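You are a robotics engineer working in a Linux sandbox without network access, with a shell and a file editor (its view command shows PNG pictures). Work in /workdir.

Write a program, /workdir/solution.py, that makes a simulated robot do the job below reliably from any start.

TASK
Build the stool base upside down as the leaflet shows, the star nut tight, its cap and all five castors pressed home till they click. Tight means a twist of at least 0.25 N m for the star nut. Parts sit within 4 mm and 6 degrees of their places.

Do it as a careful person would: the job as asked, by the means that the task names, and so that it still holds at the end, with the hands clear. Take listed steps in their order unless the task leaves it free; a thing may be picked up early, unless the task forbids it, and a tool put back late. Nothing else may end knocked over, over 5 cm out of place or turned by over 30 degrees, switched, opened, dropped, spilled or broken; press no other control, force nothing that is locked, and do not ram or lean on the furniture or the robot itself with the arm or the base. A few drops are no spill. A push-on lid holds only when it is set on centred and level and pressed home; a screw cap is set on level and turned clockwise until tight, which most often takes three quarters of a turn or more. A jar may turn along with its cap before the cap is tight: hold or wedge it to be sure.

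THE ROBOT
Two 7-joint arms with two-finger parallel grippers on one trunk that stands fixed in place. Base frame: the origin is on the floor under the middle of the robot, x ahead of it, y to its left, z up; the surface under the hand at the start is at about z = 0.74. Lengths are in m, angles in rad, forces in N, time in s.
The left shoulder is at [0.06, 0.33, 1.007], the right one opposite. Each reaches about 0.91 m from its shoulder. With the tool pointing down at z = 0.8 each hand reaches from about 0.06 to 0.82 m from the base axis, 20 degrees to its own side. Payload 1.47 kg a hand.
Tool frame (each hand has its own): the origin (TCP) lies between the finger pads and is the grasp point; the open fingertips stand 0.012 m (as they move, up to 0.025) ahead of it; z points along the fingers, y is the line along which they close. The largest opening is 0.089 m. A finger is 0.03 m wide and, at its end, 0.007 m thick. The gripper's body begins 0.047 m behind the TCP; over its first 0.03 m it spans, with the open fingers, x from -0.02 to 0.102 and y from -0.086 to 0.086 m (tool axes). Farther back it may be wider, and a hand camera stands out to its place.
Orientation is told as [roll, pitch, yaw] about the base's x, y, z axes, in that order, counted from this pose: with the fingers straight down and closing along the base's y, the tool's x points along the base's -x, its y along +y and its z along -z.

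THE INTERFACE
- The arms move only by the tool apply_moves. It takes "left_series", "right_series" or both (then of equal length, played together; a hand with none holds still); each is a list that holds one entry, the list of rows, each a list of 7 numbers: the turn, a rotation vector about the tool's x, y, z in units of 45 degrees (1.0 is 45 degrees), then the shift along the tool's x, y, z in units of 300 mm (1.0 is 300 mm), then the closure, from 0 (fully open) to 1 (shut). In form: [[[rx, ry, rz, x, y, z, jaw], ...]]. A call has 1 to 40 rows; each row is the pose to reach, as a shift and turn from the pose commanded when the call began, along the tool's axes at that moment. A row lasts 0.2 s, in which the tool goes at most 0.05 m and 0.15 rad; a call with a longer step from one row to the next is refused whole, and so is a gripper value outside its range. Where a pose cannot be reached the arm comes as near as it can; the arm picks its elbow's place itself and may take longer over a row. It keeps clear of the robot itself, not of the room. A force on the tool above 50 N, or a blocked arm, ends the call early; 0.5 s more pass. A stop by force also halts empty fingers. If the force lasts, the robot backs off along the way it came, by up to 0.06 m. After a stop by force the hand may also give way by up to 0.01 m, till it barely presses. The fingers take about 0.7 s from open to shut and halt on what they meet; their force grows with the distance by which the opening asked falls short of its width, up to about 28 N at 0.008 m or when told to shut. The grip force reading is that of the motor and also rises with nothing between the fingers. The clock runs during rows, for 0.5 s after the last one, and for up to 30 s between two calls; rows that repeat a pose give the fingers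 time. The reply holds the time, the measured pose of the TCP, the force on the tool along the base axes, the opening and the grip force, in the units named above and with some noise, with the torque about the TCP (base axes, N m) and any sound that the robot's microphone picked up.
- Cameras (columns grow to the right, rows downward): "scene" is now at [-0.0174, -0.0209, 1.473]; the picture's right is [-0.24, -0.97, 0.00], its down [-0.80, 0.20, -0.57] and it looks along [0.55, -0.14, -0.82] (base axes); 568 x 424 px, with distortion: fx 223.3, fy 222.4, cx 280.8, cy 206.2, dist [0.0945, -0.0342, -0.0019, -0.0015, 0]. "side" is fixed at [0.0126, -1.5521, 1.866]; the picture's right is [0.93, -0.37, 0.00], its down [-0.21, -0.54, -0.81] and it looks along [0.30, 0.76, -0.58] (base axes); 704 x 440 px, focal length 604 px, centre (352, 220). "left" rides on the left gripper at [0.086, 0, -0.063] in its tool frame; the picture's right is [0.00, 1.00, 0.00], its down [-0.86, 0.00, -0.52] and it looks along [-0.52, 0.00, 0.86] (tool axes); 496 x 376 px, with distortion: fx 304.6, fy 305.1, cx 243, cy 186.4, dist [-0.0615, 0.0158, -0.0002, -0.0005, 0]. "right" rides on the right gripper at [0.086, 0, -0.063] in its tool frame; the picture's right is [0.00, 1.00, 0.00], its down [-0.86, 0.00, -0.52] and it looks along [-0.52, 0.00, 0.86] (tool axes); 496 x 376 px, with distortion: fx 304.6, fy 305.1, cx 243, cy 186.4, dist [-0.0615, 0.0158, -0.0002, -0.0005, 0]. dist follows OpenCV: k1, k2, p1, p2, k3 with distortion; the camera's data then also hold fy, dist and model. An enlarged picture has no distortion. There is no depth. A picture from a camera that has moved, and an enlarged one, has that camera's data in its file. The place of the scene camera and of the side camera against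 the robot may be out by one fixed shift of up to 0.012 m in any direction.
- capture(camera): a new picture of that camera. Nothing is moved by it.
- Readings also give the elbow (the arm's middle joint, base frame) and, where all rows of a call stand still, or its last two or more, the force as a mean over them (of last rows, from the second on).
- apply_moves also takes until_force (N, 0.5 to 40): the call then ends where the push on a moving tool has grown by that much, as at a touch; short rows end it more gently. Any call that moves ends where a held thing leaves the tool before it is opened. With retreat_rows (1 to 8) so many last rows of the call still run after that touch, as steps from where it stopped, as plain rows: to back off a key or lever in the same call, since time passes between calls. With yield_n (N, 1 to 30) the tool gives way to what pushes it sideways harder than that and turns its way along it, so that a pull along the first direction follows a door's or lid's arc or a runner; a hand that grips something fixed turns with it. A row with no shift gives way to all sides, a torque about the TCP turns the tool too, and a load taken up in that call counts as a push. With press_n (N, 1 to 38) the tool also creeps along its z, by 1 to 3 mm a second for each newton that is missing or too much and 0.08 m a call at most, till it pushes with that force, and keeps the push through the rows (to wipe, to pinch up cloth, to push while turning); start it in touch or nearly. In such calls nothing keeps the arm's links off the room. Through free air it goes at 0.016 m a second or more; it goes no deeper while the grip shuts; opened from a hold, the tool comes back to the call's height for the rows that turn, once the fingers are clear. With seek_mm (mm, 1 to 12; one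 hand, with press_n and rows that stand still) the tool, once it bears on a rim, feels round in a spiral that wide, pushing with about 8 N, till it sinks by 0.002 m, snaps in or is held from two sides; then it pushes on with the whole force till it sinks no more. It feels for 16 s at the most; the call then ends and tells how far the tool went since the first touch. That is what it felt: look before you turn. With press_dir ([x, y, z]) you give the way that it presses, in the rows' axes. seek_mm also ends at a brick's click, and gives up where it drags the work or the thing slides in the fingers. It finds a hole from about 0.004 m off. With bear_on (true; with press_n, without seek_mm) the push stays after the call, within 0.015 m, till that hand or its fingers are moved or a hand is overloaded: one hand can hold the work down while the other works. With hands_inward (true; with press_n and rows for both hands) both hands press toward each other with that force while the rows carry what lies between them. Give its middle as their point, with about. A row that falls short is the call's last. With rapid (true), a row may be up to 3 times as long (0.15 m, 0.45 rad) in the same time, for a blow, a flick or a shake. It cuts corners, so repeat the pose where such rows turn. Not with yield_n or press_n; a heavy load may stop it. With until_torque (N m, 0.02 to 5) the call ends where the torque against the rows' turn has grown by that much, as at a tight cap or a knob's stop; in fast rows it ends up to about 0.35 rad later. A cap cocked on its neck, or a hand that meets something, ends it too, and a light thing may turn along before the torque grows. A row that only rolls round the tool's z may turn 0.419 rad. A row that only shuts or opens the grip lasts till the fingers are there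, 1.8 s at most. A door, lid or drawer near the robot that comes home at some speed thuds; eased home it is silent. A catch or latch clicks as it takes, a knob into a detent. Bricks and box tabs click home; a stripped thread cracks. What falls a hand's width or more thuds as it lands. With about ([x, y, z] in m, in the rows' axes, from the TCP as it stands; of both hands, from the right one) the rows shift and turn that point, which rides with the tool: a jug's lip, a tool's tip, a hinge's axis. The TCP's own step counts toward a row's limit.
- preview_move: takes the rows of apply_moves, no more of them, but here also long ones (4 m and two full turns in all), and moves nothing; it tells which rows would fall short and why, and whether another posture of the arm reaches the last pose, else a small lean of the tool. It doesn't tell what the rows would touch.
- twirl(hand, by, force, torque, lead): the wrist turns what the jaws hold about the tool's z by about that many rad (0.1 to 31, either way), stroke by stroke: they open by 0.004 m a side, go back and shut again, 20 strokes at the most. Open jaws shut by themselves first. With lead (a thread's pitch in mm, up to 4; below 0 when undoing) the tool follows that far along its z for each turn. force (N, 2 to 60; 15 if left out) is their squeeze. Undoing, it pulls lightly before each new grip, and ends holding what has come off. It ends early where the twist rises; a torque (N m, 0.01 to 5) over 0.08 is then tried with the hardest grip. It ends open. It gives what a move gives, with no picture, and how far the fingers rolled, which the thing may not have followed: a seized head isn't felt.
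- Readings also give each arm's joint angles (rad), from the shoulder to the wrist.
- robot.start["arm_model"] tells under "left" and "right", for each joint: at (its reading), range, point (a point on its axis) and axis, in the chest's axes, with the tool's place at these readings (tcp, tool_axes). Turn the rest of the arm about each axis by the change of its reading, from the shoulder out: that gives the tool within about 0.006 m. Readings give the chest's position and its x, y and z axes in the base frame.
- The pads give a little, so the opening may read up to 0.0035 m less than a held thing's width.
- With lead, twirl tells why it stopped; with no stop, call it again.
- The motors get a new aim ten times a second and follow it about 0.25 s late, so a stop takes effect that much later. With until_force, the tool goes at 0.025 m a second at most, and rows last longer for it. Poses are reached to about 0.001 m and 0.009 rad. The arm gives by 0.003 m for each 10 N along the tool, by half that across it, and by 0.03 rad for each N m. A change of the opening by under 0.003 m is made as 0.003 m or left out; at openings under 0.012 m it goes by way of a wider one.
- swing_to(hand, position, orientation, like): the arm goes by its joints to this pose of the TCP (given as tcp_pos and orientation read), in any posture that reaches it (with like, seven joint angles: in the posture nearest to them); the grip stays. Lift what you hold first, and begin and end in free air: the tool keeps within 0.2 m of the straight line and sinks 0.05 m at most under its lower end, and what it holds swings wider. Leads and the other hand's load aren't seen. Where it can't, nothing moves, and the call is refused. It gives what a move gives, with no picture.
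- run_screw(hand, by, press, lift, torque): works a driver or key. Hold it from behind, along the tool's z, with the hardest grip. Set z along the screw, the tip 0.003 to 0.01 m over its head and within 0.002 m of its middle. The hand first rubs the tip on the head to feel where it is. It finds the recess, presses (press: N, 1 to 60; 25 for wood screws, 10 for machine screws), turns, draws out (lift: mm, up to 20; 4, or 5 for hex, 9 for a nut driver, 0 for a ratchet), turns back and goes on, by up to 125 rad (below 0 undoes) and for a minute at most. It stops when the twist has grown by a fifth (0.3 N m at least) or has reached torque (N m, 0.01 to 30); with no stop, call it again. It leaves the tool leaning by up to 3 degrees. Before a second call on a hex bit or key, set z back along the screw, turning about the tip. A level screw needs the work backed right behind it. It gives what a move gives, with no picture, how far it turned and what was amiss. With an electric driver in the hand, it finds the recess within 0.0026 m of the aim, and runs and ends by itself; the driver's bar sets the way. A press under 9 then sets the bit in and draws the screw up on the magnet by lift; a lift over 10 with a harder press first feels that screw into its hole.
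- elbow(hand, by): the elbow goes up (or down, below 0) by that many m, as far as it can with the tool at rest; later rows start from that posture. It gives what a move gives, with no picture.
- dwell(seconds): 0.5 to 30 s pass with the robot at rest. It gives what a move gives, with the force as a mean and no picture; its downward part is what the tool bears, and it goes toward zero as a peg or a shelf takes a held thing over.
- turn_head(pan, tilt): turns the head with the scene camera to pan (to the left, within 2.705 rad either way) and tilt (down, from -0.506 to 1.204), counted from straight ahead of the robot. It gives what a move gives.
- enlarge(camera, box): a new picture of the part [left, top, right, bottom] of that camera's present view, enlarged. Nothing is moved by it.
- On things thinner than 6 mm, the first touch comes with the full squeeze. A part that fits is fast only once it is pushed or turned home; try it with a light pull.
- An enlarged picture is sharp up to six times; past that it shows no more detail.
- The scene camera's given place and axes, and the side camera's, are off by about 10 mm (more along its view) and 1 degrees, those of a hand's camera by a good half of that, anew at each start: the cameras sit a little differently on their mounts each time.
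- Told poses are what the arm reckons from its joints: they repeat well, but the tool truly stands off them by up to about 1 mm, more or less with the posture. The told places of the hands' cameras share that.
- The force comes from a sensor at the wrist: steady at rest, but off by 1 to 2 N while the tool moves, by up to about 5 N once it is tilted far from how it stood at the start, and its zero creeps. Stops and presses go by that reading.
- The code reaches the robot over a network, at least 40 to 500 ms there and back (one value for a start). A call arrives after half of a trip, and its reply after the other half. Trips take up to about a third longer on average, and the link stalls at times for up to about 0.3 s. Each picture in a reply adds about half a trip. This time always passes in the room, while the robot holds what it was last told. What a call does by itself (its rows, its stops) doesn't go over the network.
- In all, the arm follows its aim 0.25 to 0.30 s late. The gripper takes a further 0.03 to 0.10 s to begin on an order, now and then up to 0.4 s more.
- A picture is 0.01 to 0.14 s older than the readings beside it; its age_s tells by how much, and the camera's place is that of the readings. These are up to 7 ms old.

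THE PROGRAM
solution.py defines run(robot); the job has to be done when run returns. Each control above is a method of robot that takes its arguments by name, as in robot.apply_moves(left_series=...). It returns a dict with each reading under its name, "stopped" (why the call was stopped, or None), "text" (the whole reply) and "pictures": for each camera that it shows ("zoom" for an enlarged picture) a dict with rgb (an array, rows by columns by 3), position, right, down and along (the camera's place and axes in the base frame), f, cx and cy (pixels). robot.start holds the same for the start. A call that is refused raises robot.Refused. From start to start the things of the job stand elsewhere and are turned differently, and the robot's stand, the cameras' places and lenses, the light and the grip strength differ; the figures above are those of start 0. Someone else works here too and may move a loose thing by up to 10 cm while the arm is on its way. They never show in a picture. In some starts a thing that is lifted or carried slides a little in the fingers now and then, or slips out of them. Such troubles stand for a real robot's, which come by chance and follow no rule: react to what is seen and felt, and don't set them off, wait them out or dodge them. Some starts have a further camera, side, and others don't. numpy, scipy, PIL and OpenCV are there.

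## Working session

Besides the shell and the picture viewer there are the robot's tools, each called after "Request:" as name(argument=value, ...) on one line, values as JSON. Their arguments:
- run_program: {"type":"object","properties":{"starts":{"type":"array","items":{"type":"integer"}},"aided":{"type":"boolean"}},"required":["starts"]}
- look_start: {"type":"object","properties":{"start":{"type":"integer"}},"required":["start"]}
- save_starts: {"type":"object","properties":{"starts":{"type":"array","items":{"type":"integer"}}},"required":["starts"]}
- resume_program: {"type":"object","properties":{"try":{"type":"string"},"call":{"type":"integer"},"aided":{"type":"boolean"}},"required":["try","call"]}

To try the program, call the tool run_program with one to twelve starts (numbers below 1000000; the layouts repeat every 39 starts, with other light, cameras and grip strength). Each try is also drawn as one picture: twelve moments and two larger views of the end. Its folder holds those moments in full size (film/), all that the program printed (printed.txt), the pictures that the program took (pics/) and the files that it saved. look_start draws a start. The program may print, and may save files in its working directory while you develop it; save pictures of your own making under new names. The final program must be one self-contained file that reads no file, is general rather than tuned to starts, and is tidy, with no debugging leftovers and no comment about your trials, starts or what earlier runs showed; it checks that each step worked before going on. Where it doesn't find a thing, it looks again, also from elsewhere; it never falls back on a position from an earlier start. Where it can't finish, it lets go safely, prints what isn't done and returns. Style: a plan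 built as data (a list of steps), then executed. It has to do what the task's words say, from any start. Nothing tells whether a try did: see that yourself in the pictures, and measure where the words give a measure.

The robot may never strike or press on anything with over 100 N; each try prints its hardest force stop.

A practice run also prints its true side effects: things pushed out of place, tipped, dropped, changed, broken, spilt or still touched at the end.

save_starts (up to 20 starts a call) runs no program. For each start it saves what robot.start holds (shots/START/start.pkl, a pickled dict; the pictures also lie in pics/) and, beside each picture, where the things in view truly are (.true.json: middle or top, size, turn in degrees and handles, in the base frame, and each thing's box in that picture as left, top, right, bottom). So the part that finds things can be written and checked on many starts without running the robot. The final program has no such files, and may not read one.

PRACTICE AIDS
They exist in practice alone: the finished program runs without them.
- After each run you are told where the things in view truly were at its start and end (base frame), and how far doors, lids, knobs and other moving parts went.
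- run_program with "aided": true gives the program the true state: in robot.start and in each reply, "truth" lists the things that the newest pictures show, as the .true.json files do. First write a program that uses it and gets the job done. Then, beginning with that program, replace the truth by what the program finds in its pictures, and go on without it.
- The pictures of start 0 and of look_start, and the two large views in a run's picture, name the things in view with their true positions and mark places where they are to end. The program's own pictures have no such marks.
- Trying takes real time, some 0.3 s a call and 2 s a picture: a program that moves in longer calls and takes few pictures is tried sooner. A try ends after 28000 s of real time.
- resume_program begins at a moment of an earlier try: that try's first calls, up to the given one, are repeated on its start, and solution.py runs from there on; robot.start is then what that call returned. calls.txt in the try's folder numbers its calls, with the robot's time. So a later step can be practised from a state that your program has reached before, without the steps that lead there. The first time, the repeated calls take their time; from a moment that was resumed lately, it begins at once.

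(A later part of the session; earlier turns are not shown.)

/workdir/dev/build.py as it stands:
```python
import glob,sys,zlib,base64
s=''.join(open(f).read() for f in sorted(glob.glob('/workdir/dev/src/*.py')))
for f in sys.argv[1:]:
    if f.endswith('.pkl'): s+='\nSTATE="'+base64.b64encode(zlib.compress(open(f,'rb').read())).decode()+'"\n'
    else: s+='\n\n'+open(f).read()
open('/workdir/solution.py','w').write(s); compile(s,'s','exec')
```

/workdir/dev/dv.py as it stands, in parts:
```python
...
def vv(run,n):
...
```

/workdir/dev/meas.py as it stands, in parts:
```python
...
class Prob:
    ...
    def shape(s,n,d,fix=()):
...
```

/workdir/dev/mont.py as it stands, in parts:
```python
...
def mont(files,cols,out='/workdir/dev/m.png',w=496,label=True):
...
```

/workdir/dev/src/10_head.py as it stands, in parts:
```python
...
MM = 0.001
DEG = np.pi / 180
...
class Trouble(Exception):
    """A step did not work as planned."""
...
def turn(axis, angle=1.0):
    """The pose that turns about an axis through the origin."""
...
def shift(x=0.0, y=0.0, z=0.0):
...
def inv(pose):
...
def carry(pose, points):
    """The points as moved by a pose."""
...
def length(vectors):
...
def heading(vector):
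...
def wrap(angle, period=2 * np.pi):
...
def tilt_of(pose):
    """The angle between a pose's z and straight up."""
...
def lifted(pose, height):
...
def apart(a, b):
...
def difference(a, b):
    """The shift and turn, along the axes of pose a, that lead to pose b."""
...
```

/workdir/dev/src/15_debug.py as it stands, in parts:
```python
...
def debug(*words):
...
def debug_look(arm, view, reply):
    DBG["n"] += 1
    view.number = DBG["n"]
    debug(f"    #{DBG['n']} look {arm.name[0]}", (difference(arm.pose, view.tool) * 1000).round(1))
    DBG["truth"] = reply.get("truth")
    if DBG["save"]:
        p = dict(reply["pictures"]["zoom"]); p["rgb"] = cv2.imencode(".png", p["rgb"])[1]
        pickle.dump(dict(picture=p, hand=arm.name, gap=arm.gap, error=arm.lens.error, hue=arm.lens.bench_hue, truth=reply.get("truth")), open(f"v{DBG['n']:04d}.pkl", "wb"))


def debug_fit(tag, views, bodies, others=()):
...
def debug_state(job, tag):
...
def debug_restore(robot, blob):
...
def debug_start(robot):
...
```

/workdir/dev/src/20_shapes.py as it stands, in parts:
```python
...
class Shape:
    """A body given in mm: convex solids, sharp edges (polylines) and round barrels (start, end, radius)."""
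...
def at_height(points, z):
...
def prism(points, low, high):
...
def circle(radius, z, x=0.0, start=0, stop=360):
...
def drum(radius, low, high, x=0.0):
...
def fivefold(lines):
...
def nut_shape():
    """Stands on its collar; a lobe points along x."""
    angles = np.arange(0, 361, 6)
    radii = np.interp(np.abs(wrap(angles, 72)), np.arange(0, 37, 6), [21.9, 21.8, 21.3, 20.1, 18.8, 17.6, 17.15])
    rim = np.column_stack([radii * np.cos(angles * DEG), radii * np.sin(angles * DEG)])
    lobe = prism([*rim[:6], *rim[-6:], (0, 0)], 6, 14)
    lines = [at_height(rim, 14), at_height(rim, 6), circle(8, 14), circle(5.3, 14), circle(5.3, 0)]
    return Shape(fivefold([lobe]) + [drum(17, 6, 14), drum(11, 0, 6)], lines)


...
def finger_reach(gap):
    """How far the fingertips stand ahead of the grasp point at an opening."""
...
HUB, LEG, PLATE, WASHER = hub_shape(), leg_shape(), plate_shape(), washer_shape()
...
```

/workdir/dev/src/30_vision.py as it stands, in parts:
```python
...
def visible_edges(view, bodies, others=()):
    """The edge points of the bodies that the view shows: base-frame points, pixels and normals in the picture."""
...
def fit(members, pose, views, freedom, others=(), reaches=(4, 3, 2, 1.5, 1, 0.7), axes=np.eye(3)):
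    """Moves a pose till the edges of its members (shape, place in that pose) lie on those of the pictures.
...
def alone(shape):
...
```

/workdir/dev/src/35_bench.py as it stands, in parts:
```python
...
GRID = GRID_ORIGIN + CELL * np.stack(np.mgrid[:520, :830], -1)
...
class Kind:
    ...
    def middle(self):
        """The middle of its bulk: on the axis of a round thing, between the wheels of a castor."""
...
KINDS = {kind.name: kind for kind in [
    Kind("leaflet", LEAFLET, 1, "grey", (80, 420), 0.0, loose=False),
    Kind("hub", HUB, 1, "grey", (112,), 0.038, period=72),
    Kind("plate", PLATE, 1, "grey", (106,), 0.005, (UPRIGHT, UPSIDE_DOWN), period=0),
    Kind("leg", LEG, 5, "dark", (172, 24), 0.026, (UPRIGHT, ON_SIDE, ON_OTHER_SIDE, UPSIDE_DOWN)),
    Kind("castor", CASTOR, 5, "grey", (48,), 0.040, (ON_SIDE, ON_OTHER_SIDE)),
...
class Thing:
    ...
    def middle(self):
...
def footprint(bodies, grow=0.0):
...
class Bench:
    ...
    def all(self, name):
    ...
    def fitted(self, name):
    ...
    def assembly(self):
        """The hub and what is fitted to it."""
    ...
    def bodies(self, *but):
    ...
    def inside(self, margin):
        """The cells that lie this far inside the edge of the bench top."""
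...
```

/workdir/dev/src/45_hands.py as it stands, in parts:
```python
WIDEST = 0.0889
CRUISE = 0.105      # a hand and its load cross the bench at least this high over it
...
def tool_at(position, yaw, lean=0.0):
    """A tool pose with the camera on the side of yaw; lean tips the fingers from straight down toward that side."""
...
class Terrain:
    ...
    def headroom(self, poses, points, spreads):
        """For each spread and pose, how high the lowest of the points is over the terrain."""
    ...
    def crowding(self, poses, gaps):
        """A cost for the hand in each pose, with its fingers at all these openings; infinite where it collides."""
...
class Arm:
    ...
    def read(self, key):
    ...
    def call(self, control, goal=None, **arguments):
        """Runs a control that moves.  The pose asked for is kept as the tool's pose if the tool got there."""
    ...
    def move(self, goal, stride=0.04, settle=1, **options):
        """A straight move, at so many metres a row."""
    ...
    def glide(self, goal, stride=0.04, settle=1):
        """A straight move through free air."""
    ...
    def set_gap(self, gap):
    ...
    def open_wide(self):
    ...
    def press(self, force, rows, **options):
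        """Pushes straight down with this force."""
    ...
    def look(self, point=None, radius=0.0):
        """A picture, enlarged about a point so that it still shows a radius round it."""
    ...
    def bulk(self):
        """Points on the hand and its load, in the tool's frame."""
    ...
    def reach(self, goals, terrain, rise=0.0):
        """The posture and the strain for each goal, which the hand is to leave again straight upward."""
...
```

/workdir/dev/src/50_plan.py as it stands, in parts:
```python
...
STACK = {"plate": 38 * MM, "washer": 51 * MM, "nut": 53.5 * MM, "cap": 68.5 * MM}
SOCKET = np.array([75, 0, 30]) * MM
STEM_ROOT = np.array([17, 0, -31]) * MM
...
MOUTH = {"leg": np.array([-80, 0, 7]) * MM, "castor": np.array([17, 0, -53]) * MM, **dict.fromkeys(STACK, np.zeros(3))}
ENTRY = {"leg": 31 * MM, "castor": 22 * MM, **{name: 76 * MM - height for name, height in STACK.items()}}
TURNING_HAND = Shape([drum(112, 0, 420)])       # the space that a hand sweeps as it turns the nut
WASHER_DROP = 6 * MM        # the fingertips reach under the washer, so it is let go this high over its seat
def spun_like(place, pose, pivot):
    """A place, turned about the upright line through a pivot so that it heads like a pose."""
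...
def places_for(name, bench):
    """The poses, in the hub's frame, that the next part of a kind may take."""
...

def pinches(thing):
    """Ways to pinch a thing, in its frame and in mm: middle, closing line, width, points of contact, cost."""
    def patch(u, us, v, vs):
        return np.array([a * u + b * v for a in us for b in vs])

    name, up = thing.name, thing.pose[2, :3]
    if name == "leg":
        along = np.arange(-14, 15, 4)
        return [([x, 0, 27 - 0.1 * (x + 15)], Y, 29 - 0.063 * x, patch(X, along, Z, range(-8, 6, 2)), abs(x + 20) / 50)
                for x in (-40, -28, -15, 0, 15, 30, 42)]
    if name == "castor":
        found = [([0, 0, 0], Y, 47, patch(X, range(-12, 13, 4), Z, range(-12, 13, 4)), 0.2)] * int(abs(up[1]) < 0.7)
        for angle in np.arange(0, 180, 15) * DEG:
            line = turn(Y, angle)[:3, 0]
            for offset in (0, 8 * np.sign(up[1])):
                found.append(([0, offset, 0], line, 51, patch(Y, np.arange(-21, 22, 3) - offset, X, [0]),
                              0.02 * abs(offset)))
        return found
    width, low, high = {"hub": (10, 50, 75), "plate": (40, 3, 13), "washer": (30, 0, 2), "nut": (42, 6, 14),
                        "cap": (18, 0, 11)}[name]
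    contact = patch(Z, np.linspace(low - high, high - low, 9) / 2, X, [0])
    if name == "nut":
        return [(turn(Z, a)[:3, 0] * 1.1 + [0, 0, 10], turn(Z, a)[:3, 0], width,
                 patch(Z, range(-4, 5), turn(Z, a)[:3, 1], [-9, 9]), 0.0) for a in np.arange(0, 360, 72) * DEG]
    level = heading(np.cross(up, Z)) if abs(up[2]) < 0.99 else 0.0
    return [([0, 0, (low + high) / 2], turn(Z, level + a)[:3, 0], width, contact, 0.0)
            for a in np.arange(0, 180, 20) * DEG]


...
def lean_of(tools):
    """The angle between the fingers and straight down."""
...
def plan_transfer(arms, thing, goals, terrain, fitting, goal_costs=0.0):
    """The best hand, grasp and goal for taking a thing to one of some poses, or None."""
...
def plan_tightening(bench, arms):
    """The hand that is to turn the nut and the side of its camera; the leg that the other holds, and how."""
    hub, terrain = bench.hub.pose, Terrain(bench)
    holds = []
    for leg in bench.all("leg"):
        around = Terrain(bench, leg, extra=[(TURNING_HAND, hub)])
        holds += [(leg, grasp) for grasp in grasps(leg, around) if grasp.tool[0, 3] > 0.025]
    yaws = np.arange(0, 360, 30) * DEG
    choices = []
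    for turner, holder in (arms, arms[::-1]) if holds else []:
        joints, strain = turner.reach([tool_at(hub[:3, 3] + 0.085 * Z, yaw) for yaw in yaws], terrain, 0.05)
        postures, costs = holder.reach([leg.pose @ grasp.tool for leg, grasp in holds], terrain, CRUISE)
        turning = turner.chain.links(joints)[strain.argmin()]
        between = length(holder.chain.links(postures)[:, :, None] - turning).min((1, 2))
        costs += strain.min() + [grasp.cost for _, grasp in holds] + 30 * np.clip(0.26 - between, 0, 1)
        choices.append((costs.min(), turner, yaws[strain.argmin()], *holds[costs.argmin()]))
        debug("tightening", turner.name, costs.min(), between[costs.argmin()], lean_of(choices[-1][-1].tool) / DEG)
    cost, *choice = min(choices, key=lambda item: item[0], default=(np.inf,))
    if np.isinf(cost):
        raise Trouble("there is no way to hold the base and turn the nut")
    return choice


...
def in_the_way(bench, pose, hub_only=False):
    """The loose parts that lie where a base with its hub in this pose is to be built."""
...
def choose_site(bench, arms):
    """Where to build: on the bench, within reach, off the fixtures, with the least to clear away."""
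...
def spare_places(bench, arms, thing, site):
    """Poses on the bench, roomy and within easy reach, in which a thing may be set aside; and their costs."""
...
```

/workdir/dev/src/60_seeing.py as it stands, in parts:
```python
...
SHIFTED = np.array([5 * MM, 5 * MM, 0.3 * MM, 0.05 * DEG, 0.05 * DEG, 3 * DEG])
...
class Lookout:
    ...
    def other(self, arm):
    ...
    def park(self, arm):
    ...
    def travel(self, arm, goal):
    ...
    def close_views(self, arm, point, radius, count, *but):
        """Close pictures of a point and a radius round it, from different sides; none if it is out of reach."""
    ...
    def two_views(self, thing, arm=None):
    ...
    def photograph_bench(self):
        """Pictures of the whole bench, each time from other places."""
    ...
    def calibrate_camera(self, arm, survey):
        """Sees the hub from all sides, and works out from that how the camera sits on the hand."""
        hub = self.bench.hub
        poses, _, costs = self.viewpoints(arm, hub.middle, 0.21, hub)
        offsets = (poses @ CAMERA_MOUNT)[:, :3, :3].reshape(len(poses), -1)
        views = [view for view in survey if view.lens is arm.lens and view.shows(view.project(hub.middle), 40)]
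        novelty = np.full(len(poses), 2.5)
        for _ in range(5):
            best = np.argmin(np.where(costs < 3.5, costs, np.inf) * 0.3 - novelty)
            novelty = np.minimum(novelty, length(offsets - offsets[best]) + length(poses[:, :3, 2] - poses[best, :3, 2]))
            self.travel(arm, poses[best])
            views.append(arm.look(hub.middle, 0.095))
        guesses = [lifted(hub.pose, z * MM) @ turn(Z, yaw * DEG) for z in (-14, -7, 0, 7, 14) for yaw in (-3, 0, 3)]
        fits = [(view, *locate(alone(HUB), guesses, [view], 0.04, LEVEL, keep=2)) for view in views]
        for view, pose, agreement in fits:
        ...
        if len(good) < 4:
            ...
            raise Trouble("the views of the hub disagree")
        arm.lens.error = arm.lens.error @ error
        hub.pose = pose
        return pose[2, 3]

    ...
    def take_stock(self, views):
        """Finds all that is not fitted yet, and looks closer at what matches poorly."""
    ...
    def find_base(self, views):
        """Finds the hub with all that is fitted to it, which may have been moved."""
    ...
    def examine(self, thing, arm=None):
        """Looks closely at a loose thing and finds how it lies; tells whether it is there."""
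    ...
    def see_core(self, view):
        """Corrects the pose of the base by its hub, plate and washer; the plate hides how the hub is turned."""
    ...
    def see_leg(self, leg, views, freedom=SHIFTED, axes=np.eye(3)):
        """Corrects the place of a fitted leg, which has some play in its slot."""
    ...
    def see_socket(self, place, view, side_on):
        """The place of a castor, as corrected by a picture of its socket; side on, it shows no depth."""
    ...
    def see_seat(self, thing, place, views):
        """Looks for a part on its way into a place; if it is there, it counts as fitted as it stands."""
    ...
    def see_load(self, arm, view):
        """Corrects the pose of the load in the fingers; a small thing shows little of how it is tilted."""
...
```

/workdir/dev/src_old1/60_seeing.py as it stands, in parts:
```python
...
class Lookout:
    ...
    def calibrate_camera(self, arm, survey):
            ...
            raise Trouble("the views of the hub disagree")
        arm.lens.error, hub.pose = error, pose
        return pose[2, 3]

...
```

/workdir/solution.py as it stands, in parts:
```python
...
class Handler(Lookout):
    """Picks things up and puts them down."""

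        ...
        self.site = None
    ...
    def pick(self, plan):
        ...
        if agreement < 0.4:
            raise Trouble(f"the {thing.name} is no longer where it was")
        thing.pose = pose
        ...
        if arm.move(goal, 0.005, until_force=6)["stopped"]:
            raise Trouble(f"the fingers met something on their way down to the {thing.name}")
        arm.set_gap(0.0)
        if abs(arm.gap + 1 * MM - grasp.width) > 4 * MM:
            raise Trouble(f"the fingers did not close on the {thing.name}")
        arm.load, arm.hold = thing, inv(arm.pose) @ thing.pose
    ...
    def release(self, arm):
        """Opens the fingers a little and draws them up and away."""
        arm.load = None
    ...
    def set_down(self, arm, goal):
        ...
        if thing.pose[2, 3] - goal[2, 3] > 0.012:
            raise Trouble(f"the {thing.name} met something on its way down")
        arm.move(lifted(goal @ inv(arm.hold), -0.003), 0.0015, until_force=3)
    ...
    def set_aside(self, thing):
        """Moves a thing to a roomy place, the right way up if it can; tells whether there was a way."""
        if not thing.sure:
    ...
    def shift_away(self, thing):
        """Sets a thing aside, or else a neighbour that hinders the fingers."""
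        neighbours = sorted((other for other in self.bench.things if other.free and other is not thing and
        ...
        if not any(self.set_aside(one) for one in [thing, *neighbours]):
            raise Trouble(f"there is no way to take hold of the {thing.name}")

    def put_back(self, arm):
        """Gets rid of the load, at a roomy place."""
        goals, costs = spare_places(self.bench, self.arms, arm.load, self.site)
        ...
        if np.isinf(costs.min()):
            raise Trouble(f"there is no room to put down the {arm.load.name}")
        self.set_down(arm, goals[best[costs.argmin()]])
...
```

```bash
cd /workdir/dev; python3 - <<'E'
f='src/60_seeing.py';s=open(f).read()
s=s.replace("""        arm.lens.error = arm.lens.error @ error
        hub.pose = pose
""","""        arm.lens.error, hub.pose = error, pose
""");open(f,'w').write(s)
E
cat > src/70_handling.py <<'E'
# ------------------------------------------------------------------------------------------- handling

FEELING_HEIGHT = 0.06       # under this height over its goal, a hand goes down by feel
SAFE_MARGIN = 0.12          # a load is brought this far inside the bench's edge before it is swung across


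class Handler(Lookout):
    """Picks things up and puts them down."""

    def __init__(self, robot):
        super().__init__(robot)
        self.site = None

    def look_at_load(self, arm):
        view = arm.look(arm.load.middle, arm.load.kind.shape.radius + 0.012)
        self.see_load(arm, view)
        return view

    def close_on(self, arm, thing, grasp):
        """Goes down from over a thing and pinches it; on a washer that lies flat, the tips slide on its ground."""
        goal = thing.pose @ grasp.approach
        arm.jaw = 1 - grasp.opening / WIDEST
        arm.glide(lifted(goal, FEELING_HEIGHT - 0.01), settle=3)
        grazing = thing.name == "washer" and carry(grasp.tool, [0, 0, finger_reach(grasp.width)])[2] > 0
        if arm.move(goal, 0.005, until_force=6)["stopped"] and apart(arm.pose, goal) > 2.5 * MM:
            raise Trouble(f"the fingers met something on their way down to the {thing.name}")
        if grazing:
            arm.press(2.5, 6)
            arm.jaw = 1.0
            arm.press(2.5, 8)
        else:
            arm.set_gap(0.0)
        if abs(arm.gap + 1 * MM - grasp.width) > 4 * MM:
            raise Trouble(f"the fingers did not close on the {thing.name}")

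    def pick(self, plan):
        arm, thing, grasp = plan.arm, plan.thing, plan.grasp
        debug("pick", thing.name, arm.name, "cost", plan.cost, "lean", lean_of(thing.pose @ grasp.tool) / DEG, lean_of(grasp.tool) / DEG, "roll", grasp.roll / DEG, "open", grasp.opening, carry(inv(grasp.tool), np.zeros(3)))
        arm.open_wide()
        self.travel(arm, lifted(thing.pose @ grasp.approach, FEELING_HEIGHT))
        view = arm.look(thing.middle, thing.kind.shape.radius + 0.012)
        pose, agreement = fit(alone(thing.kind.shape), thing.pose, [view], SHIFTED, self.bench.bodies(thing))
        debug("hover", (difference(thing.pose, pose) * 1000).round(2), agreement)
        debug_fit("hover", [view], [(thing.kind.shape, pose)], self.bench.bodies(thing))
        if agreement < 0.4:
            raise Trouble(f"the {thing.name} is no longer where it was")
        thing.pose = pose
        self.close_on(arm, thing, grasp)
        arm.load, arm.hold = thing, inv(grasp.tool) if grasp.roll else inv(arm.pose) @ thing.pose
        arm.glide(lifted(arm.pose, 0.035), 0.008)
        self.look_at_load(arm)
        self.draw_in(arm)

    def draw_in(self, arm):
        """Brings a load that hangs near an edge of the bench further in, just clear of what lies there."""
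        spot = arm.load.middle[:2]
        inner = GRID[self.bench.inside(SAFE_MARGIN)]
        step = inner[length(inner - spot).argmin()] - spot
        way = np.array([shift(*share * step) @ arm.pose for share in np.linspace(0, 1, 12)])
        rise = max(0.0, 0.008 - self.terrain().headroom(way, arm.bulk(), (10,)).min())
        if length(step) > 0.02 and rise < 0.04 and np.isfinite(arm.reach([lifted(way[-1], rise)], self.terrain(), CRUISE)[1][0]):
            if rise > 1 * MM:
                arm.glide(lifted(way[0], rise), 0.015, 0)
            arm.glide(lifted(way[-1], rise), 0.02, 0)

    def release(self, arm):
        """Opens the fingers a little and draws them up and away."""
        arm.load = None
        arm.set_gap(arm.gap + 9 * MM)
        arm.glide(lifted(arm.pose, 0.05), 0.015, 0)

    def set_down(self, arm, goal):
        thing = arm.load
        self.travel(arm, lifted(goal @ inv(arm.hold), FEELING_HEIGHT))
        self.look_at_load(arm)
        arm.glide(lifted(goal @ inv(arm.hold), FEELING_HEIGHT - 0.01), 0.01, 0)
        arm.move(lifted(goal @ inv(arm.hold), 0.008), 0.005, 0, until_force=4)
        if thing.pose[2, 3] - goal[2, 3] > 0.012:
            raise Trouble(f"the {thing.name} met something on its way down")
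        arm.move(lifted(goal @ inv(arm.hold), -0.003), 0.0015, until_force=3)
        self.release(arm)
        thing.pose, thing.sure = goal, False

    def set_aside(self, thing):
        """Moves a thing to a roomy place, the right way up if it can; tells whether there was a way."""
        if not thing.sure and not self.examine(thing):
            raise Trouble(f"the {thing.name} is not where it was seen")
        goals, costs = spare_places(self.bench, self.arms, thing, self.site)
        plan = plan_transfer(self.arms, thing, goals, self.terrain(thing), False, costs)
        if plan:
            debug("aside", thing.name, thing.middle, "->", carry(goals[plan.goal], thing.kind.middle), tilt_of(goals[plan.goal]) / DEG)
            self.pick(plan)
            self.set_down(plan.arm, goals[plan.goal])
        return plan is not None

    def shift_away(self, thing):
        """Sets a thing aside, or else a neighbour that hinders the fingers."""
        neighbours = sorted((other for other in self.bench.things if other.free and other is not thing and
                             (footprint([other.body]) & footprint([thing.body], 0.08)).any()),
                            key=lambda other: length(other.middle - thing.middle))
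        if not any(self.set_aside(one) for one in [thing, *neighbours]):
            raise Trouble(f"there is no way to take hold of the {thing.name}")

    def put_back(self, arm):
        """Gets rid of the load, at a roomy place."""
        goals, costs = spare_places(self.bench, self.arms, arm.load, self.site)
        tools, terrain = np.reshape(goals, (-1, 4, 4)) @ inv(arm.hold), self.terrain()
        usable = np.flatnonzero(lean_of(tools) < 62 * DEG)
        if len(usable):
            costs = (costs + lean_of(tools))[usable] + terrain.crowding(tools[usable], (arm.gap, arm.gap + 9 * MM))
            costs += arm.reach(tools[usable], terrain, CRUISE)[1]
        if not len(usable) or np.isinf(costs.min()):
            raise Trouble(f"there is no room to put down the {arm.load.name}")
        self.set_down(arm, goals[usable[costs.argmin()]])

    def free_hands(self):
        """Lets go of what stands on the bench, lifts both hands and puts down what they carry."""
        for arm in self.arms:
            if not arm.load and arm.jaw == 1 and arm.gap > 5 * MM:
                arm.set_gap(arm.gap + 9 * MM)
            if arm.pose[2, 3] < self.bench.level + 0.16:
                arm.move(lifted(arm.pose, 0.06), 0.01)
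        for arm in sorted(self.arms, key=lambda arm: arm.pose[2, 3]):
            if not arm.load:
                self.park(arm)
        for arm in self.arms:
            if arm.load:
                self.put_back(arm)


E
cat > src/80_steps.py <<'E'
# ---------------------------------------------------------------------------------------------- steps

PUSH_FITS = ("cap", "castor")
NUT_PITCH = 1.5             # mm
NUT_TWIST = 0.45            # N m; the job asks for 0.25 at least


class Job(Handler):
    """The steps of the work."""

    def __init__(self, robot):
        super().__init__(robot)
        self.under_way = None       # the part that is being fitted, and its place

    def at_site(self):
        return self.site is not None and apart(self.site, self.bench.hub.pose) < 0.008

    def has_room(self):
        bench = self.bench
        return bool(bench.fitted("leg")) or (self.at_site() and all(t.name == "leg" for t in in_the_way(bench, self.site)))

    def make_room(self):
        """One move toward a clear site with the hub in its middle."""
        bench = self.bench
        if self.site is None:
            self.site = choose_site(bench, self.arms)
            return
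        hindrances = [thing for thing in in_the_way(bench, self.site) if thing.name != "leg"]
        hindrances += [] if self.at_site() else in_the_way(bench, self.site, hub_only=True)
        if hindrances:
            self.shift_away(hindrances[0])
            return
        goals = [self.site @ turn(Z, 72 * DEG * k) for k in range(5)]
        plan = plan_transfer(self.arms, bench.hub, goals, self.terrain(bench.hub), False)
        if plan is None:
            raise Trouble("there is no way to move the hub")
        self.pick(plan)
        self.set_down(plan.arm, goals[plan.goal])
        if not self.examine(bench.hub, plan.arm):
            raise Trouble("the hub is not where it was set down")
        self.site = bench.hub.pose

    def blockers(self, place, *but):
        """The loose things that lie where a leg in this place would be."""
        ground = footprint([(LEG, self.bench.hub.pose @ place)], 0.006)
        return [thing for thing in self.bench.things
                if thing.free and thing not in but and (ground & footprint([thing.body])).any()]

    def plan_fitting(self, thing):
        """The best transfer of a part to a place in the assembly, and that place."""
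        bench = self.bench
        places = [place for place in places_for(thing.name, bench) if thing.name != "leg" or not self.blockers(place, thing)]
        plan = plan_transfer(self.arms, thing, [bench.hub.pose @ place for place in places], self.terrain(thing), True)
        debug("plan", thing.name, thing.middle, plan and plan.cost)
        return (plan, places[plan.goal]) if plan else None

    def choose_part(self, name):
        """The transfer and the place for the next part of a kind, after clearing the way as needed."""
        bench = self.bench
        for _ in range(14):
            parts = sorted((thing for thing in bench.all(name) if thing.free), key=lambda thing: apart(thing.pose, bench.hub.pose))
            if not parts:
                raise Trouble(f"no {name} was found")
            choices = []
            for part in parts:
                choices += filter(None, [self.plan_fitting(part)])
                if choices and choices[-1][0].cost < (4.5 if name == "castor" else 3):
                    break
            plan, place = min(choices, key=lambda choice: choice[0].cost, default=(None, None))
            part = plan.thing if plan else parts[0]
            if not part.sure:
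                if not self.examine(part, plan and plan.arm):
                    raise Trouble(f"the {name} is not where it was seen")
            elif plan:
                return plan, place
            else:
                blockers = [self.blockers(place) for place in places_for(name, bench)] if name == "leg" else []
                self.shift_away(min(blockers, key=len)[0] if blockers and all(blockers) else part)
        raise Trouble(f"no {name} could be brought into a fit grip")

    def line_up(self, arm, place):
        """Brings the load over its place in the assembly, till it is 2 mm from entering; returns that place."""
        thing, hub = arm.load, self.bench.hub
        mouth, entry = MOUTH[thing.name], ENTRY[thing.name]
        self.travel(arm, lifted(hub.pose @ place @ inv(arm.hold), entry + 0.02))
        for height in (0.008, 0.002, 0.002, 0.002):
            view = arm.look(carry(hub.pose @ place, mouth) + [0, 0, entry], 0.09 if thing.name in ("plate", "castor") else 0.05)
            self.see_load(arm, view)
            if thing.name == "castor":
                place = self.see_socket(place, view, side_on=True)
            else:
                self.see_core(view)
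            if thing.name != "leg":
                place = spun_like(place, inv(hub.pose) @ thing.pose, mouth)
            goal = lifted(hub.pose @ place, entry + height)
            miss = carry(thing.pose, mouth) - carry(goal, mouth)
            debug("line up", (miss * 1000).round(2), (difference(goal, thing.pose)[3:] / DEG).round(2))
            if length(miss[:2]) < 0.5 * MM and abs(miss[2]) < 1 * MM and length(difference(goal, thing.pose)[3:]) < 1 * DEG:
                break
            arm.glide(goal @ inv(arm.hold), 0.01, 2)
        return place

    def height_over(self, thing, place):
        """How high a part still is over its place."""
        return (carry(thing.pose, MOUTH[thing.name]) - carry(self.bench.hub.pose @ place, MOUTH[thing.name]))[2]

    def lower(self, arm, place):
        """Lets the load down toward its place till it bears on something; tells whether it has gone in."""
        thing = arm.load
        beyond = 1 * MM - WASHER_DROP if thing.name == "washer" else 2 * MM
        arm.move(lifted(arm.pose, -self.height_over(thing, place) - beyond), 0.002, until_force=4)
        debug("short", self.height_over(thing, place))
        return self.height_over(thing, place) < {"leg": 2, "plate": 2, "washer": 8, "nut": 15, "cap": 5.5, "castor": 17}[thing.name] * MM

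    def fit_part(self, name):
        """Brings one part into the assembly, or presses down one that is in but not home."""
        for thing in self.bench.fitted(name):
            if not thing.home:
                return self.press_down(thing)
        plan, place = self.choose_part(name)
        arm, thing = plan.arm, plan.thing
        if name == "castor":
            for view in self.close_views(arm, carry(self.bench.hub.pose @ place, STEM_ROOT), 0.03, 1):
                place = self.see_socket(place, view, side_on=False)
        self.pick(plan)
        self.under_way = thing, place
        place = self.line_up(arm, place)
        arm.sounds = ""
        if not self.lower(arm, place):
            arm.press(12, 4, seek_mm=3)
            if not self.lower(arm, place):
                raise Trouble(f"the {name} did not go in")
        for force in (18, 28, 38) if name in PUSH_FITS else ():
            if arm.clicked or self.height_over(thing, place) < -3 * MM:
                break
            arm.press(force, 5)
            debug("short", self.height_over(thing, place))
        self.release(arm)
        self.confirm(thing, place, [arm.look(thing.middle, thing.kind.shape.radius + 0.02)], arm.clicked)
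        self.under_way = None

    def confirm(self, thing, place, views, clicked):
        """Checks in pictures that a part is in its place, and whether it is home there."""
        if not self.see_seat(thing, place, views):
            raise Trouble(f"the {thing.name} is not seen in its place")
        down = self.height_over(thing, place) < 2.5 * MM
        thing.home = down and thing.name != "nut" and (clicked or thing.name not in PUSH_FITS)
        if thing.home:
            thing.place = place if thing.name == "leg" else spun_like(place, thing.place, MOUTH[thing.name])
            thing.pose = self.bench.hub.pose @ thing.place
        if thing.home and thing.name == "leg":
            self.see_leg(thing, views)
        debug_state(self, thing.name + "_done")

    def press_down(self, thing):
        """Presses on a fitted part from above with the fingertips; plate and washer are pressed beside the stud."""
        bench = self.bench
        gap = 0.016 if thing.name in ("plate", "washer") else 0.0
        spot = {"leg": [-45, 0, 35.2], "castor": [6, 0, 25], "plate": [0, 0, 13], "washer": [0, 0, 2], "cap": [0, 0, 12]}
        point = carry(thing.pose, np.multiply(spot[thing.name], MM)) + (finger_reach(gap) + 0.03) * Z
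        yaws = np.arange(0, 360, 30 if thing.kind.period == 0 else 180) * DEG + heading(thing.pose[:3, 0])
        tools = np.array([tool_at(point, yaw, lean * DEG) for yaw in yaws for lean in (0, 12, 24)])
        terrain = self.terrain()
        costs = [arm.reach(tools, terrain, 0.03)[1] + terrain.crowding(tools, [gap]) + 4 * lean_of(tools) for arm in self.arms]
        hand, best = np.unravel_index(np.argmin(costs), np.shape(costs))
        if np.isinf(np.min(costs)):
            raise Trouble(f"no hand gets over the {thing.name}")
        arm, tool = self.arms[hand], tools[best]
        tool = shift(*finger_reach(gap) * (-Z - tool[:3, 2])) @ tool
        self.travel(arm, tool)
        arm.set_gap(gap)
        arm.sounds = ""
        if not arm.move(lifted(tool, -0.04), 0.003, until_force=3)["stopped"]:
            raise Trouble(f"the fingers did not meet the {thing.name}")
        for force in (24, 38) if thing.name in PUSH_FITS else (12,):
            if not arm.clicked:
                arm.press(force, 6)
        arm.glide(lifted(arm.pose, 0.04), 0.01)
        place = home_place(thing, bench)
        self.under_way, thing.place = (thing, place), None
        self.confirm(thing, place, self.two_views(thing, arm), clicked=True)
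        self.under_way = None
        if not thing.home:
            thing.place, thing.sure = (thing.place, True) if thing.name in PUSH_FITS else (None, False)
            raise Trouble(f"the {thing.name} does not go home")

    def tighten(self):
        """One hand holds a leg while the other screws the nut down till it is tight."""
        bench = self.bench
        nut = bench.fitted("nut")[0]
        place = home_place(nut, bench)
        turner, yaw, leg, grasp = plan_tightening(bench, self.arms)
        holder = self.other(turner)
        for arm in self.arms:
            arm.open_wide()

        def over_nut(height):
            return tool_at(bench.hub.pose[:3, 3] * [1, 1, 0] + (nut.pose[2, 3] + finger_reach(0.042) + 2.5 * MM + height) * Z, yaw)

        def see_nut():
            view = turner.look(nut.middle, 0.06)
            self.see_core(view)
            if not self.see_seat(nut, place, [view]):
                raise Trouble("the nut is not seen on the stud")
            return self.height_over(nut, place)

        self.travel(turner, over_nut(0.03))
        around = self.terrain(extra=[(TURNING_HAND, bench.hub.pose)])
        holder.travel(lifted(leg.pose @ grasp.tool, FEELING_HEIGHT), bench, around)
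        self.see_leg(leg, [holder.look(leg.middle, 0.1)])
        self.close_on(holder, leg, grasp)
        height, tight = see_nut(), False
        for _ in range(4):
            turner.jaw = 1 - 0.056 / WIDEST
            turner.glide(over_nut(0.02), 0.02, 3)
            if turner.move(over_nut(0), 0.004, until_force=6)["stopped"]:
                raise Trouble("the fingers met something on their way down to the nut")
            angle = min(31.0, 2 * np.pi * (max(height, 0) / MM / NUT_PITCH + 1))
            reply = turner.call("twirl", hand=turner.name, by=angle, force=15, torque=NUT_TWIST, lead=NUT_PITCH)
            turner.jaw = 1 - turner.gap / WIDEST
            turner.glide(lifted(turner.pose, 0.03), 0.01)
            height = see_nut()
            if "torque asked" in (reply["stopped"] or ""):
                tight = height < 3 * MM
                break
        self.release(holder)
        holder.travel(holder.rest, bench, around)
        if not tight:
            raise Trouble("the nut did not come down tight")
        nut.home = True
        debug_state(self, "tight")

    def recover(self):
        """Frees the hands and finds everything anew, also a part that may have come to rest in its place."""
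        self.free_hands()
        if not self.calibrated:
            return
        views = self.photograph_bench()
        self.find_base(views)
        if self.under_way:
            (thing, place), self.under_way = self.under_way, None
            thing.pose, thing.place = self.bench.hub.pose @ place, None
            self.see_seat(thing, place, self.two_views(thing))
        self.take_stock(views)


E
python3 - <<'E'
f='/workdir/dev/src/50_plan.py';s=open(f).read()
s=s.replace('''def pinches(thing):''','''def home_place(thing, bench):
    """The place of a fitted part once it is all the way down."""
    name, mouth = thing.name, MOUTH[thing.name]
    height = {"leg": 0.0, "castor": SOCKET[2] - STEM_ROOT[2], **STACK}[name] + mouth[2]
    return lifted(thing.place, height - carry(thing.place, mouth)[2])


def pinches(thing):''').replace("def home_place(thing, bench)","def home_place(thing)")
open(f,'w').write(s)
f='/workdir/dev/src/80_steps.py';s=open(f).read()
s=s.replace("home_place(thing, bench)","home_place(thing)").replace("home_place(nut, bench)","home_place(nut)").replace('''beside the stud."""
        bench = self.bench
''','''beside the stud."""
''');open(f,'w').write(s)
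E
cat > src/90_run.py <<'E'
# ----------------------------------------------------------------------------------------------- plan

@dataclass(frozen=True)
class Step:
    title: str
    action: callable        # does the step, or one part of it
    done: callable          # tells whether all of it is done


def all_home(name):
    return lambda job: sum(thing.home for thing in job.bench.fitted(name)) == KINDS[name].count


def fit_one(name):
    return lambda job: job.fit_part(name)


PLAN = [
    Step("find the parts", Job.get_bearings, lambda job: job.calibrated),
    Step("set the hub where the base has room", Job.make_room, Job.has_room),
    Step("drop the five legs into the hub", fit_one("leg"), all_home("leg")),
    Step("lay the clamp plate over the stud", fit_one("plate"), all_home("plate")),
    Step("lay the washer on the plate", fit_one("washer"), all_home("washer")),
    Step("set the star nut on the stud", fit_one("nut"), lambda job: bool(job.bench.fitted("nut"))),
    Step("screw the star nut tight", Job.tighten, all_home("nut")),
    Step("press the cap home", fit_one("cap"), all_home("cap")),
    Step("press the five castors home", fit_one("castor"), all_home("castor")),
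]
MOST_TROUBLES = 3       # in a row
MOST_ACTIONS = 70


def execute(job):
    """Works through the plan, and takes up again a step that failed; returns the steps that are left."""
    troubles, shaken = 0, False
    for _ in range(MOST_ACTIONS):
        step = next((step for step in PLAN if not step.done(job)), None)
        if step is None or troubles > MOST_TROUBLES:
            break
        try:
            if shaken:
                job.recover()
                shaken = False
            else:
                debug_state(job, step.title.replace(" ", "_")[:16])
                step.action(job)
                troubles = 0
        except Trouble as trouble:
            print(f"{step.title}: {trouble}")
            debug("TROUBLE", step.title, trouble)
            troubles, shaken = troubles + 1, True
    return [step for step in PLAN if not step.done(job)]


def withdraw(job):
    """Leaves both hands empty and clear of the work."""
    for _ in range(3):
        try:
            job.free_hands()
            for arm in job.arms:
                job.park(arm)
            return
        except Trouble as trouble:
            print(f"withdrawing: {trouble}")


def run(robot):
    job = debug_start(robot)
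    try:
        left = execute(job)
        debug_state(job, "end")
        withdraw(job)
        print("not done: " + "; ".join(step.title for step in left) if left else "all steps are done")
    except Exception:
        import traceback; debug(traceback.format_exc()); print(traceback.format_exc()[-500:])
E
python3 build.py
cat > t.py <<'E'
from dv import *
run='/workdir/runs/013_start8'
def load(n):
    job=debug_restore(None,pickle.load(open(glob.glob(f'{run}/s{n:04d}*')[-1],'rb')));return job,job.bench
job,b=load(348)
t0=time.time();r=plan_tightening(b,job.arms);debug(r[0].name,r[1]/DEG,r[2].middle,r[3].tool,time.time()-t0)
for t in b.all('castor')[:4]:
    t0=time.time();r=job.plan_fitting(t)
    if r: debug(r[0].arm.name,carry(inv(r[0].grasp.tool),np.zeros(3)),lean_of(r[0].grasp.tool)/DEG,lean_of(t.pose@r[0].grasp.tool)/DEG,r[0].grasp.opening,time.time()-t0)
# see_seat on old pictures
for n,name in ((81,'leg'),(108,'leg'),(134,'leg'),(159,'leg'),(185,'leg'),(217,'plate'),(252,'washer')):
    job,b=load(n); st=pickle.load(open(glob.glob(f'{run}/s{n:04d}*done*')[0],'rb'))
    t=min(b.fitted(name),key=lambda t:-getattr(t,'_k',0)) if name!='leg' else min(b.fitted('leg'),key=lambda t:length(t.middle[:2]-vv(run,n).tool[:2,3]))
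    t0=time.time();job.see_seat(t,t.place,[vv(run,n)]);print(time.time()-t0)
job,b=load(282);nut=b.all('nut')[0]
for n in (288,290,292,295,297,299):
    v=vv(run,n);job.see_core(v);t0=time.time();job.see_seat(nut,shift(z=STACK['nut']),[v])
print(time.time()-t0)
job,b=load(375);cap=b.all('cap')[0]
for n in (375,377):
    job.see_seat(cap,shift(z=STACK['cap']),[vv(run,n)])
E
python3 t.py
```

```text
tightening left 1.319 0.2808 45.02
tightening right 1.135 0.3048 55
right 90 [0.5595 0.1697 0.7594] [[-0.5735  0.     -0.8192  0.0364]
 [ 0.      1.      0.      0.    ]
 [ 0.8192  0.     -0.5735  0.027 ]
 [ 0.      0.      0.      1.    ]] 8.677
plan castor [ 0.4827 -0.4358  0.7636] 2.587
right [0.     0.     0.0055] 44.99 45 0.065 6.029
plan castor [ 0.6993 -0.1395  0.7636] None
plan castor [ 0.7581 -0.0568  0.7636] 2.405
left [0.     0.     0.0105] 45 45 0.065 6.15
plan castor [ 0.7587 -0.1122  0.7636] None
seat leg [0.45 0.36 1.01] 0.3073 0.7685
0.3088681697845459
seat leg [ 1.17 -0.97  1.86] 0.2917 0.8003
0.31772851943969727
seat leg [-0.46 -0.57  0.52] 0.4593 0.7966
0.308696985244751
seat leg [-0.31  1.31  1.78] 0.2822 0.8025
0.31845641136169434
seat leg [-0.78  0.01  0.49] 0.1058 0.8374
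0.3128376007080078
seat plate [0.72 0.14 0.01] 0.01946 0.7246
0.2164149284362793
seat washer [-0.07 -0.37  1.53] 0.01422 0.8431
0.12652349472045898
core [ 0.4   0.19 -0.2   0.21  0.09 -0.  ] 0.5827
seat nut [-2.12  0.47  7.62] 0.03062 0.7072
core [-0.04 -0.28  0.09  0.05  0.17 -0.  ] 0.6232
seat nut [-2.09  0.15  6.14] 0.05784 0.7262
core [-0.25  0.05  0.18  0.17  0.14 -0.  ] 0.5926
seat nut [-2.07  0.35  4.72] 0.06747 0.716
core [ 0.31 -0.08 -0.26  0.22  0.13 -0.  ] 0.6006
seat nut [-1.47  0.35  2.53] 0.03171 0.7239
core [ 0.7   0.51  0.08  0.28 -0.07 -0.  ] 0.5829
seat nut [-2.17  0.72  1.68] 0.06185 0.7283
core [-2.17  0.43  0.12 -0.01 -0.1  -0.  ] 0.5036
seat nut [-0.9   0.43  0.22] 0.07162 0.701
0.3271472454071045
seat cap [ 0.48 -1.04  2.31] 0.03488 0.5411
seat cap [-0.03 -0.12  0.  ] 0.03173 0.4089
```

```bash
cd /workdir/dev; cat > t.py <<'E'
from dv import *
run='/workdir/runs/013_start8'
def load(n):
    job=debug_restore(None,pickle.load(open(glob.glob(f'{run}/s{n:04d}*')[-1],'rb')));return job,job.bench
job,b=load(282);nut=b.all('nut')[0];ims=[];debug(b.hub.pose[:3,3],b.level)
for n in (288,297):
    v=vv(run,n);job.see_core(v);job.see_seat(nut,shift(z=STACK['nut']),[v]);debug(b.hub.pose[:3,3],nut.pose[:3,3],v.tool[:3,3],v.pose[:3,3])
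    im=(255*(v.rgb[:,:,::-1]/255)**.7).astype(np.uint8);im=cv2.resize(im,None,fx=2,fy=2,interpolation=cv2.INTER_CUBIC)
    _,px,_=visible_edges(v,[t.body for t in b.assembly()])
    for p in px: cv2.circle(im,tuple((((p+.5)*2-.5)*16).astype(int)),20,(0,255,0),-1,cv2.LINE_AA,4)
    ims.append(im)
mont(ims,2,w=760)
E
python3 t.py
```

```text
[0.5415 0.0481 0.7402] 0.7399
core [ 0.4   0.19 -0.2   0.21  0.09 -0.  ] 0.5827
seat nut [-2.12  0.47  7.62] 0.03062 0.7072
[0.5419 0.0483 0.74  ] [0.5398 0.0488 0.8012] [0.5413 0.0478 0.8265] [0.4641 0.0608 0.8812]
core [ 0.32  0.42  0.03  0.   -0.1  -0.  ] 0.5946
seat nut [-1.99  0.53  2.  ] 0.05783 0.7016
[0.5422 0.0488 0.7401] [0.5402 0.0493 0.7956] [0.5407 0.0493 0.8208] [0.4642 0.0665 0.8755]
```

View /workdir/dev/m.png

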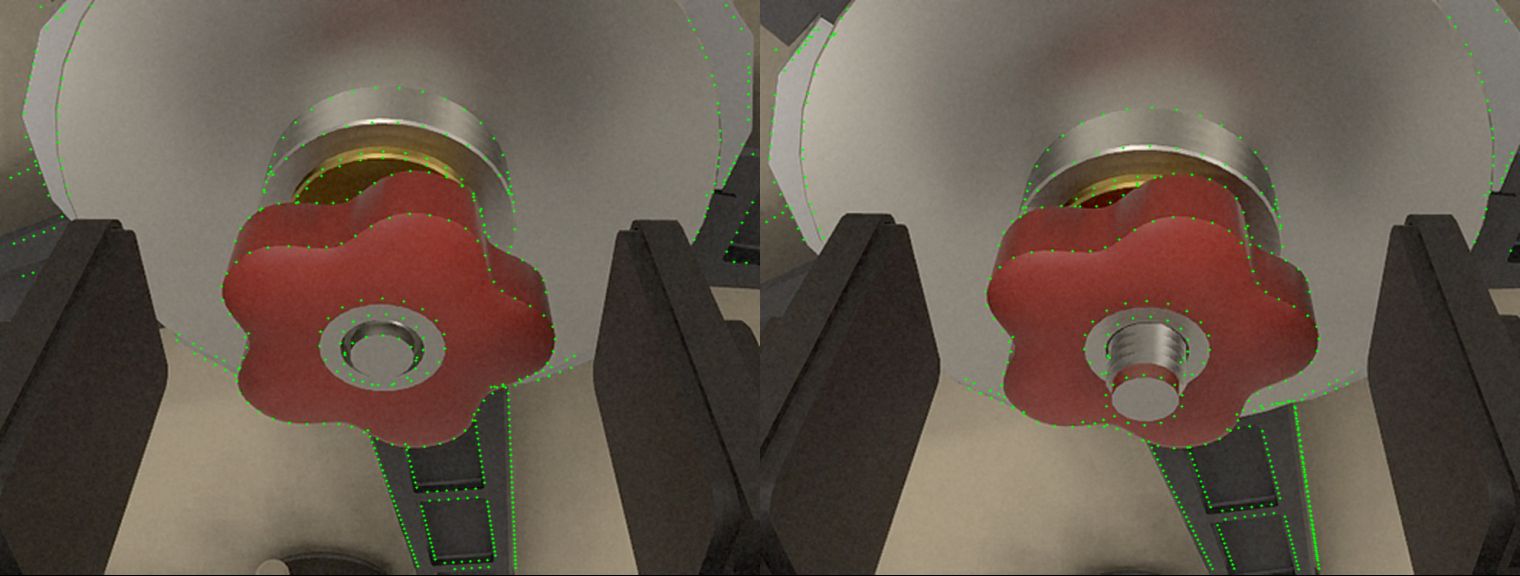

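```bash
cd /workdir/dev; cat > t.py <<'E'
from dv import *
def nut(dr,lo,hi,ring,r2=8):
    angles = np.arange(0, 361, 6)
    radii = np.interp(np.abs(wrap(angles, 72)), np.arange(0, 37, 6), [21.9, 21.8, 21.3, 20.1, 18.8, 17.6, 17.15])+dr
    rim = np.column_stack([radii * np.cos(angles * DEG), radii * np.sin(angles * DEG)])
    lobe = prism([*rim[:6], *rim[-6:], (0, 0)], lo, hi)
    lines = [at_height(rim, hi), at_height(rim, lo), circle(r2, ring), circle(5.3, ring), circle(5.3, 0)]
    return Shape(fivefold([lobe]) + [drum(17, lo, hi), drum(11, 0, lo)], lines)
sets=[]
for run in ('010_start8','011_start8','013_start8'):
    run='/workdir/runs/'+run;ex=[]
    for f in sorted(glob.glob(run+'/f*_exam.pkl')):
        z=pickle.load(open(f,'rb'))
        if z['bodies'][0][0]=='nut': ex.append((vv(run,z['view']),z['bodies'][0][1]))
    if ex: sets.append(([e[0] for e in ex[:2]],ex[0][1],[]))
run='/workdir/runs/013_start8'
job=debug_restore(None,pickle.load(open(glob.glob(f'{run}/s0282*')[-1],'rb')));b=job.bench;N=b.all('nut')[0]
for n in (288,292,297):
    v=vv(run,n);job.see_core(v);job.see_seat(N,shift(z=STACK['nut']),[v]);sets.append(([v],N.pose.copy(),b.bodies(N)));sets[-1]+=(b.hub.pose[:3,3].copy(),)
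F=np.array([5*MM,5*MM,5*MM,.05*DEG,.05*DEG,5*DEG])
for par in [(0,6,14,14),(0,6,14,14.7),(0.3,6,14,14.7),(0.3,5.5,13.5,14),(0.5,5.3,13.3,14),(0.3,5,13.3,14),(0.3,6,13.3,14),(0.5,5.7,13.3,14.2),(0.3,5.5,13,14,8.2)]:
    S=nut(*par);out=[]
    for s in sets:
        p,a=fit(alone(S),s[1],s[0],F,s[2]);out.append(f'{a:.2f} z{(p[2,3]-0.74)*1000:.1f}'+(f' x{(p[0,3]-s[3][0])*1000:.1f}' if len(s)>3 else ''))
    print(par,out)
E
python3 t.py | grep -v "^core\|^seat"
```

```text
(0, 6, 14, 14) ['0.71 z-0.1', '0.69 z-1.3', '0.71 z61.0 x-1.9', '0.73 z58.2 x-1.8', '0.74 z55.1 x-1.9']
(0, 6, 14, 14.7) ['0.78 z-0.3', '0.77 z-1.3', '0.82 z61.0 x-1.9', '0.83 z58.2 x-1.8', '0.83 z55.1 x-1.9']
(0.3, 6, 14, 14.7) ['0.72 z-0.3', '0.78 z-1.3', '0.81 z60.1 x-0.9', '0.83 z57.3 x-0.8', '0.82 z54.2 x-0.9']
(0.3, 5.5, 13.5, 14) ['0.72 z0.4', '0.76 z-0.7', '0.78 z60.6 x-0.9', '0.81 z57.8 x-0.8', '0.80 z54.7 x-0.9']
(0.5, 5.3, 13.3, 14) ['0.62 z0.5', '0.68 z-0.5', '0.81 z60.2 x-0.2', '0.83 z57.4 x-0.1', '0.82 z54.3 x-0.2']
(0.3, 5, 13.3, 14) ['0.72 z0.5', '0.77 z-0.5', '0.80 z60.7 x-0.7', '0.82 z57.9 x-0.6', '0.82 z54.8 x-0.7']
(0.3, 6, 13.3, 14) ['0.71 z0.2', '0.76 z-0.7', '0.76 z60.9 x-1.1', '0.79 z58.2 x-1.1', '0.76 z55.1 x-1.1']
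(0.5, 5.7, 13.3, 14.2) ['0.63 z0.2', '0.70 z-0.8', '0.81 z60.2 x-0.4', '0.83 z57.5 x-0.3', '0.80 z54.4 x-0.4']
(0.3, 5.5, 13, 14, 8.2) ['0.71 z0.3', '0.78 z-0.6', '0.79 z61.1 x-1.0', '0.82 z58.4 x-1.0', '0.79 z55.2 x-1.0']
```

```bash
cd /workdir/dev; python3 - <<'E'
def sub(f,a,b):
    s=open(f).read(); assert s.count(a)==1,(f,a,s.count(a)); open(f,'w').write(s.replace(a,b))
f='src/20_shapes.py'
sub(f,"[21.9, 21.8, 21.3, 20.1, 18.8, 17.6, 17.15]","[22.15, 22.05, 21.55, 20.35, 19.05, 17.85, 17.4]")
sub(f,"(0, 0)], 6, 14)","(0, 0)], 5.3, 13.3)")
sub(f,"[at_height(rim, 14), at_height(rim, 6),","[at_height(rim, 13.3), at_height(rim, 5.3),")
sub(f,"[drum(17, 6, 14), drum(11, 0, 6)]","[drum(17, 5.3, 13.3), drum(11, 0, 6), drum(8, 13, 14)]")
sub('src/50_plan.py',"[grasp.cost for _, grasp in holds]","[grasp.cost + lean_of(grasp.tool) for _, grasp in holds]")
sub('src/80_steps.py',"< 2.5 * MM\n        thing.home","< 3.3 * MM\n        thing.home")
sub('src/15_debug.py',"""DBG["truth"] = reply.get("truth")""","""DBG["truth"] = reply.get("truth")
    if reply.get("heard"): debug("heard", reply["heard"])""")
E
python3 build.py
```

```text
(no output)
```

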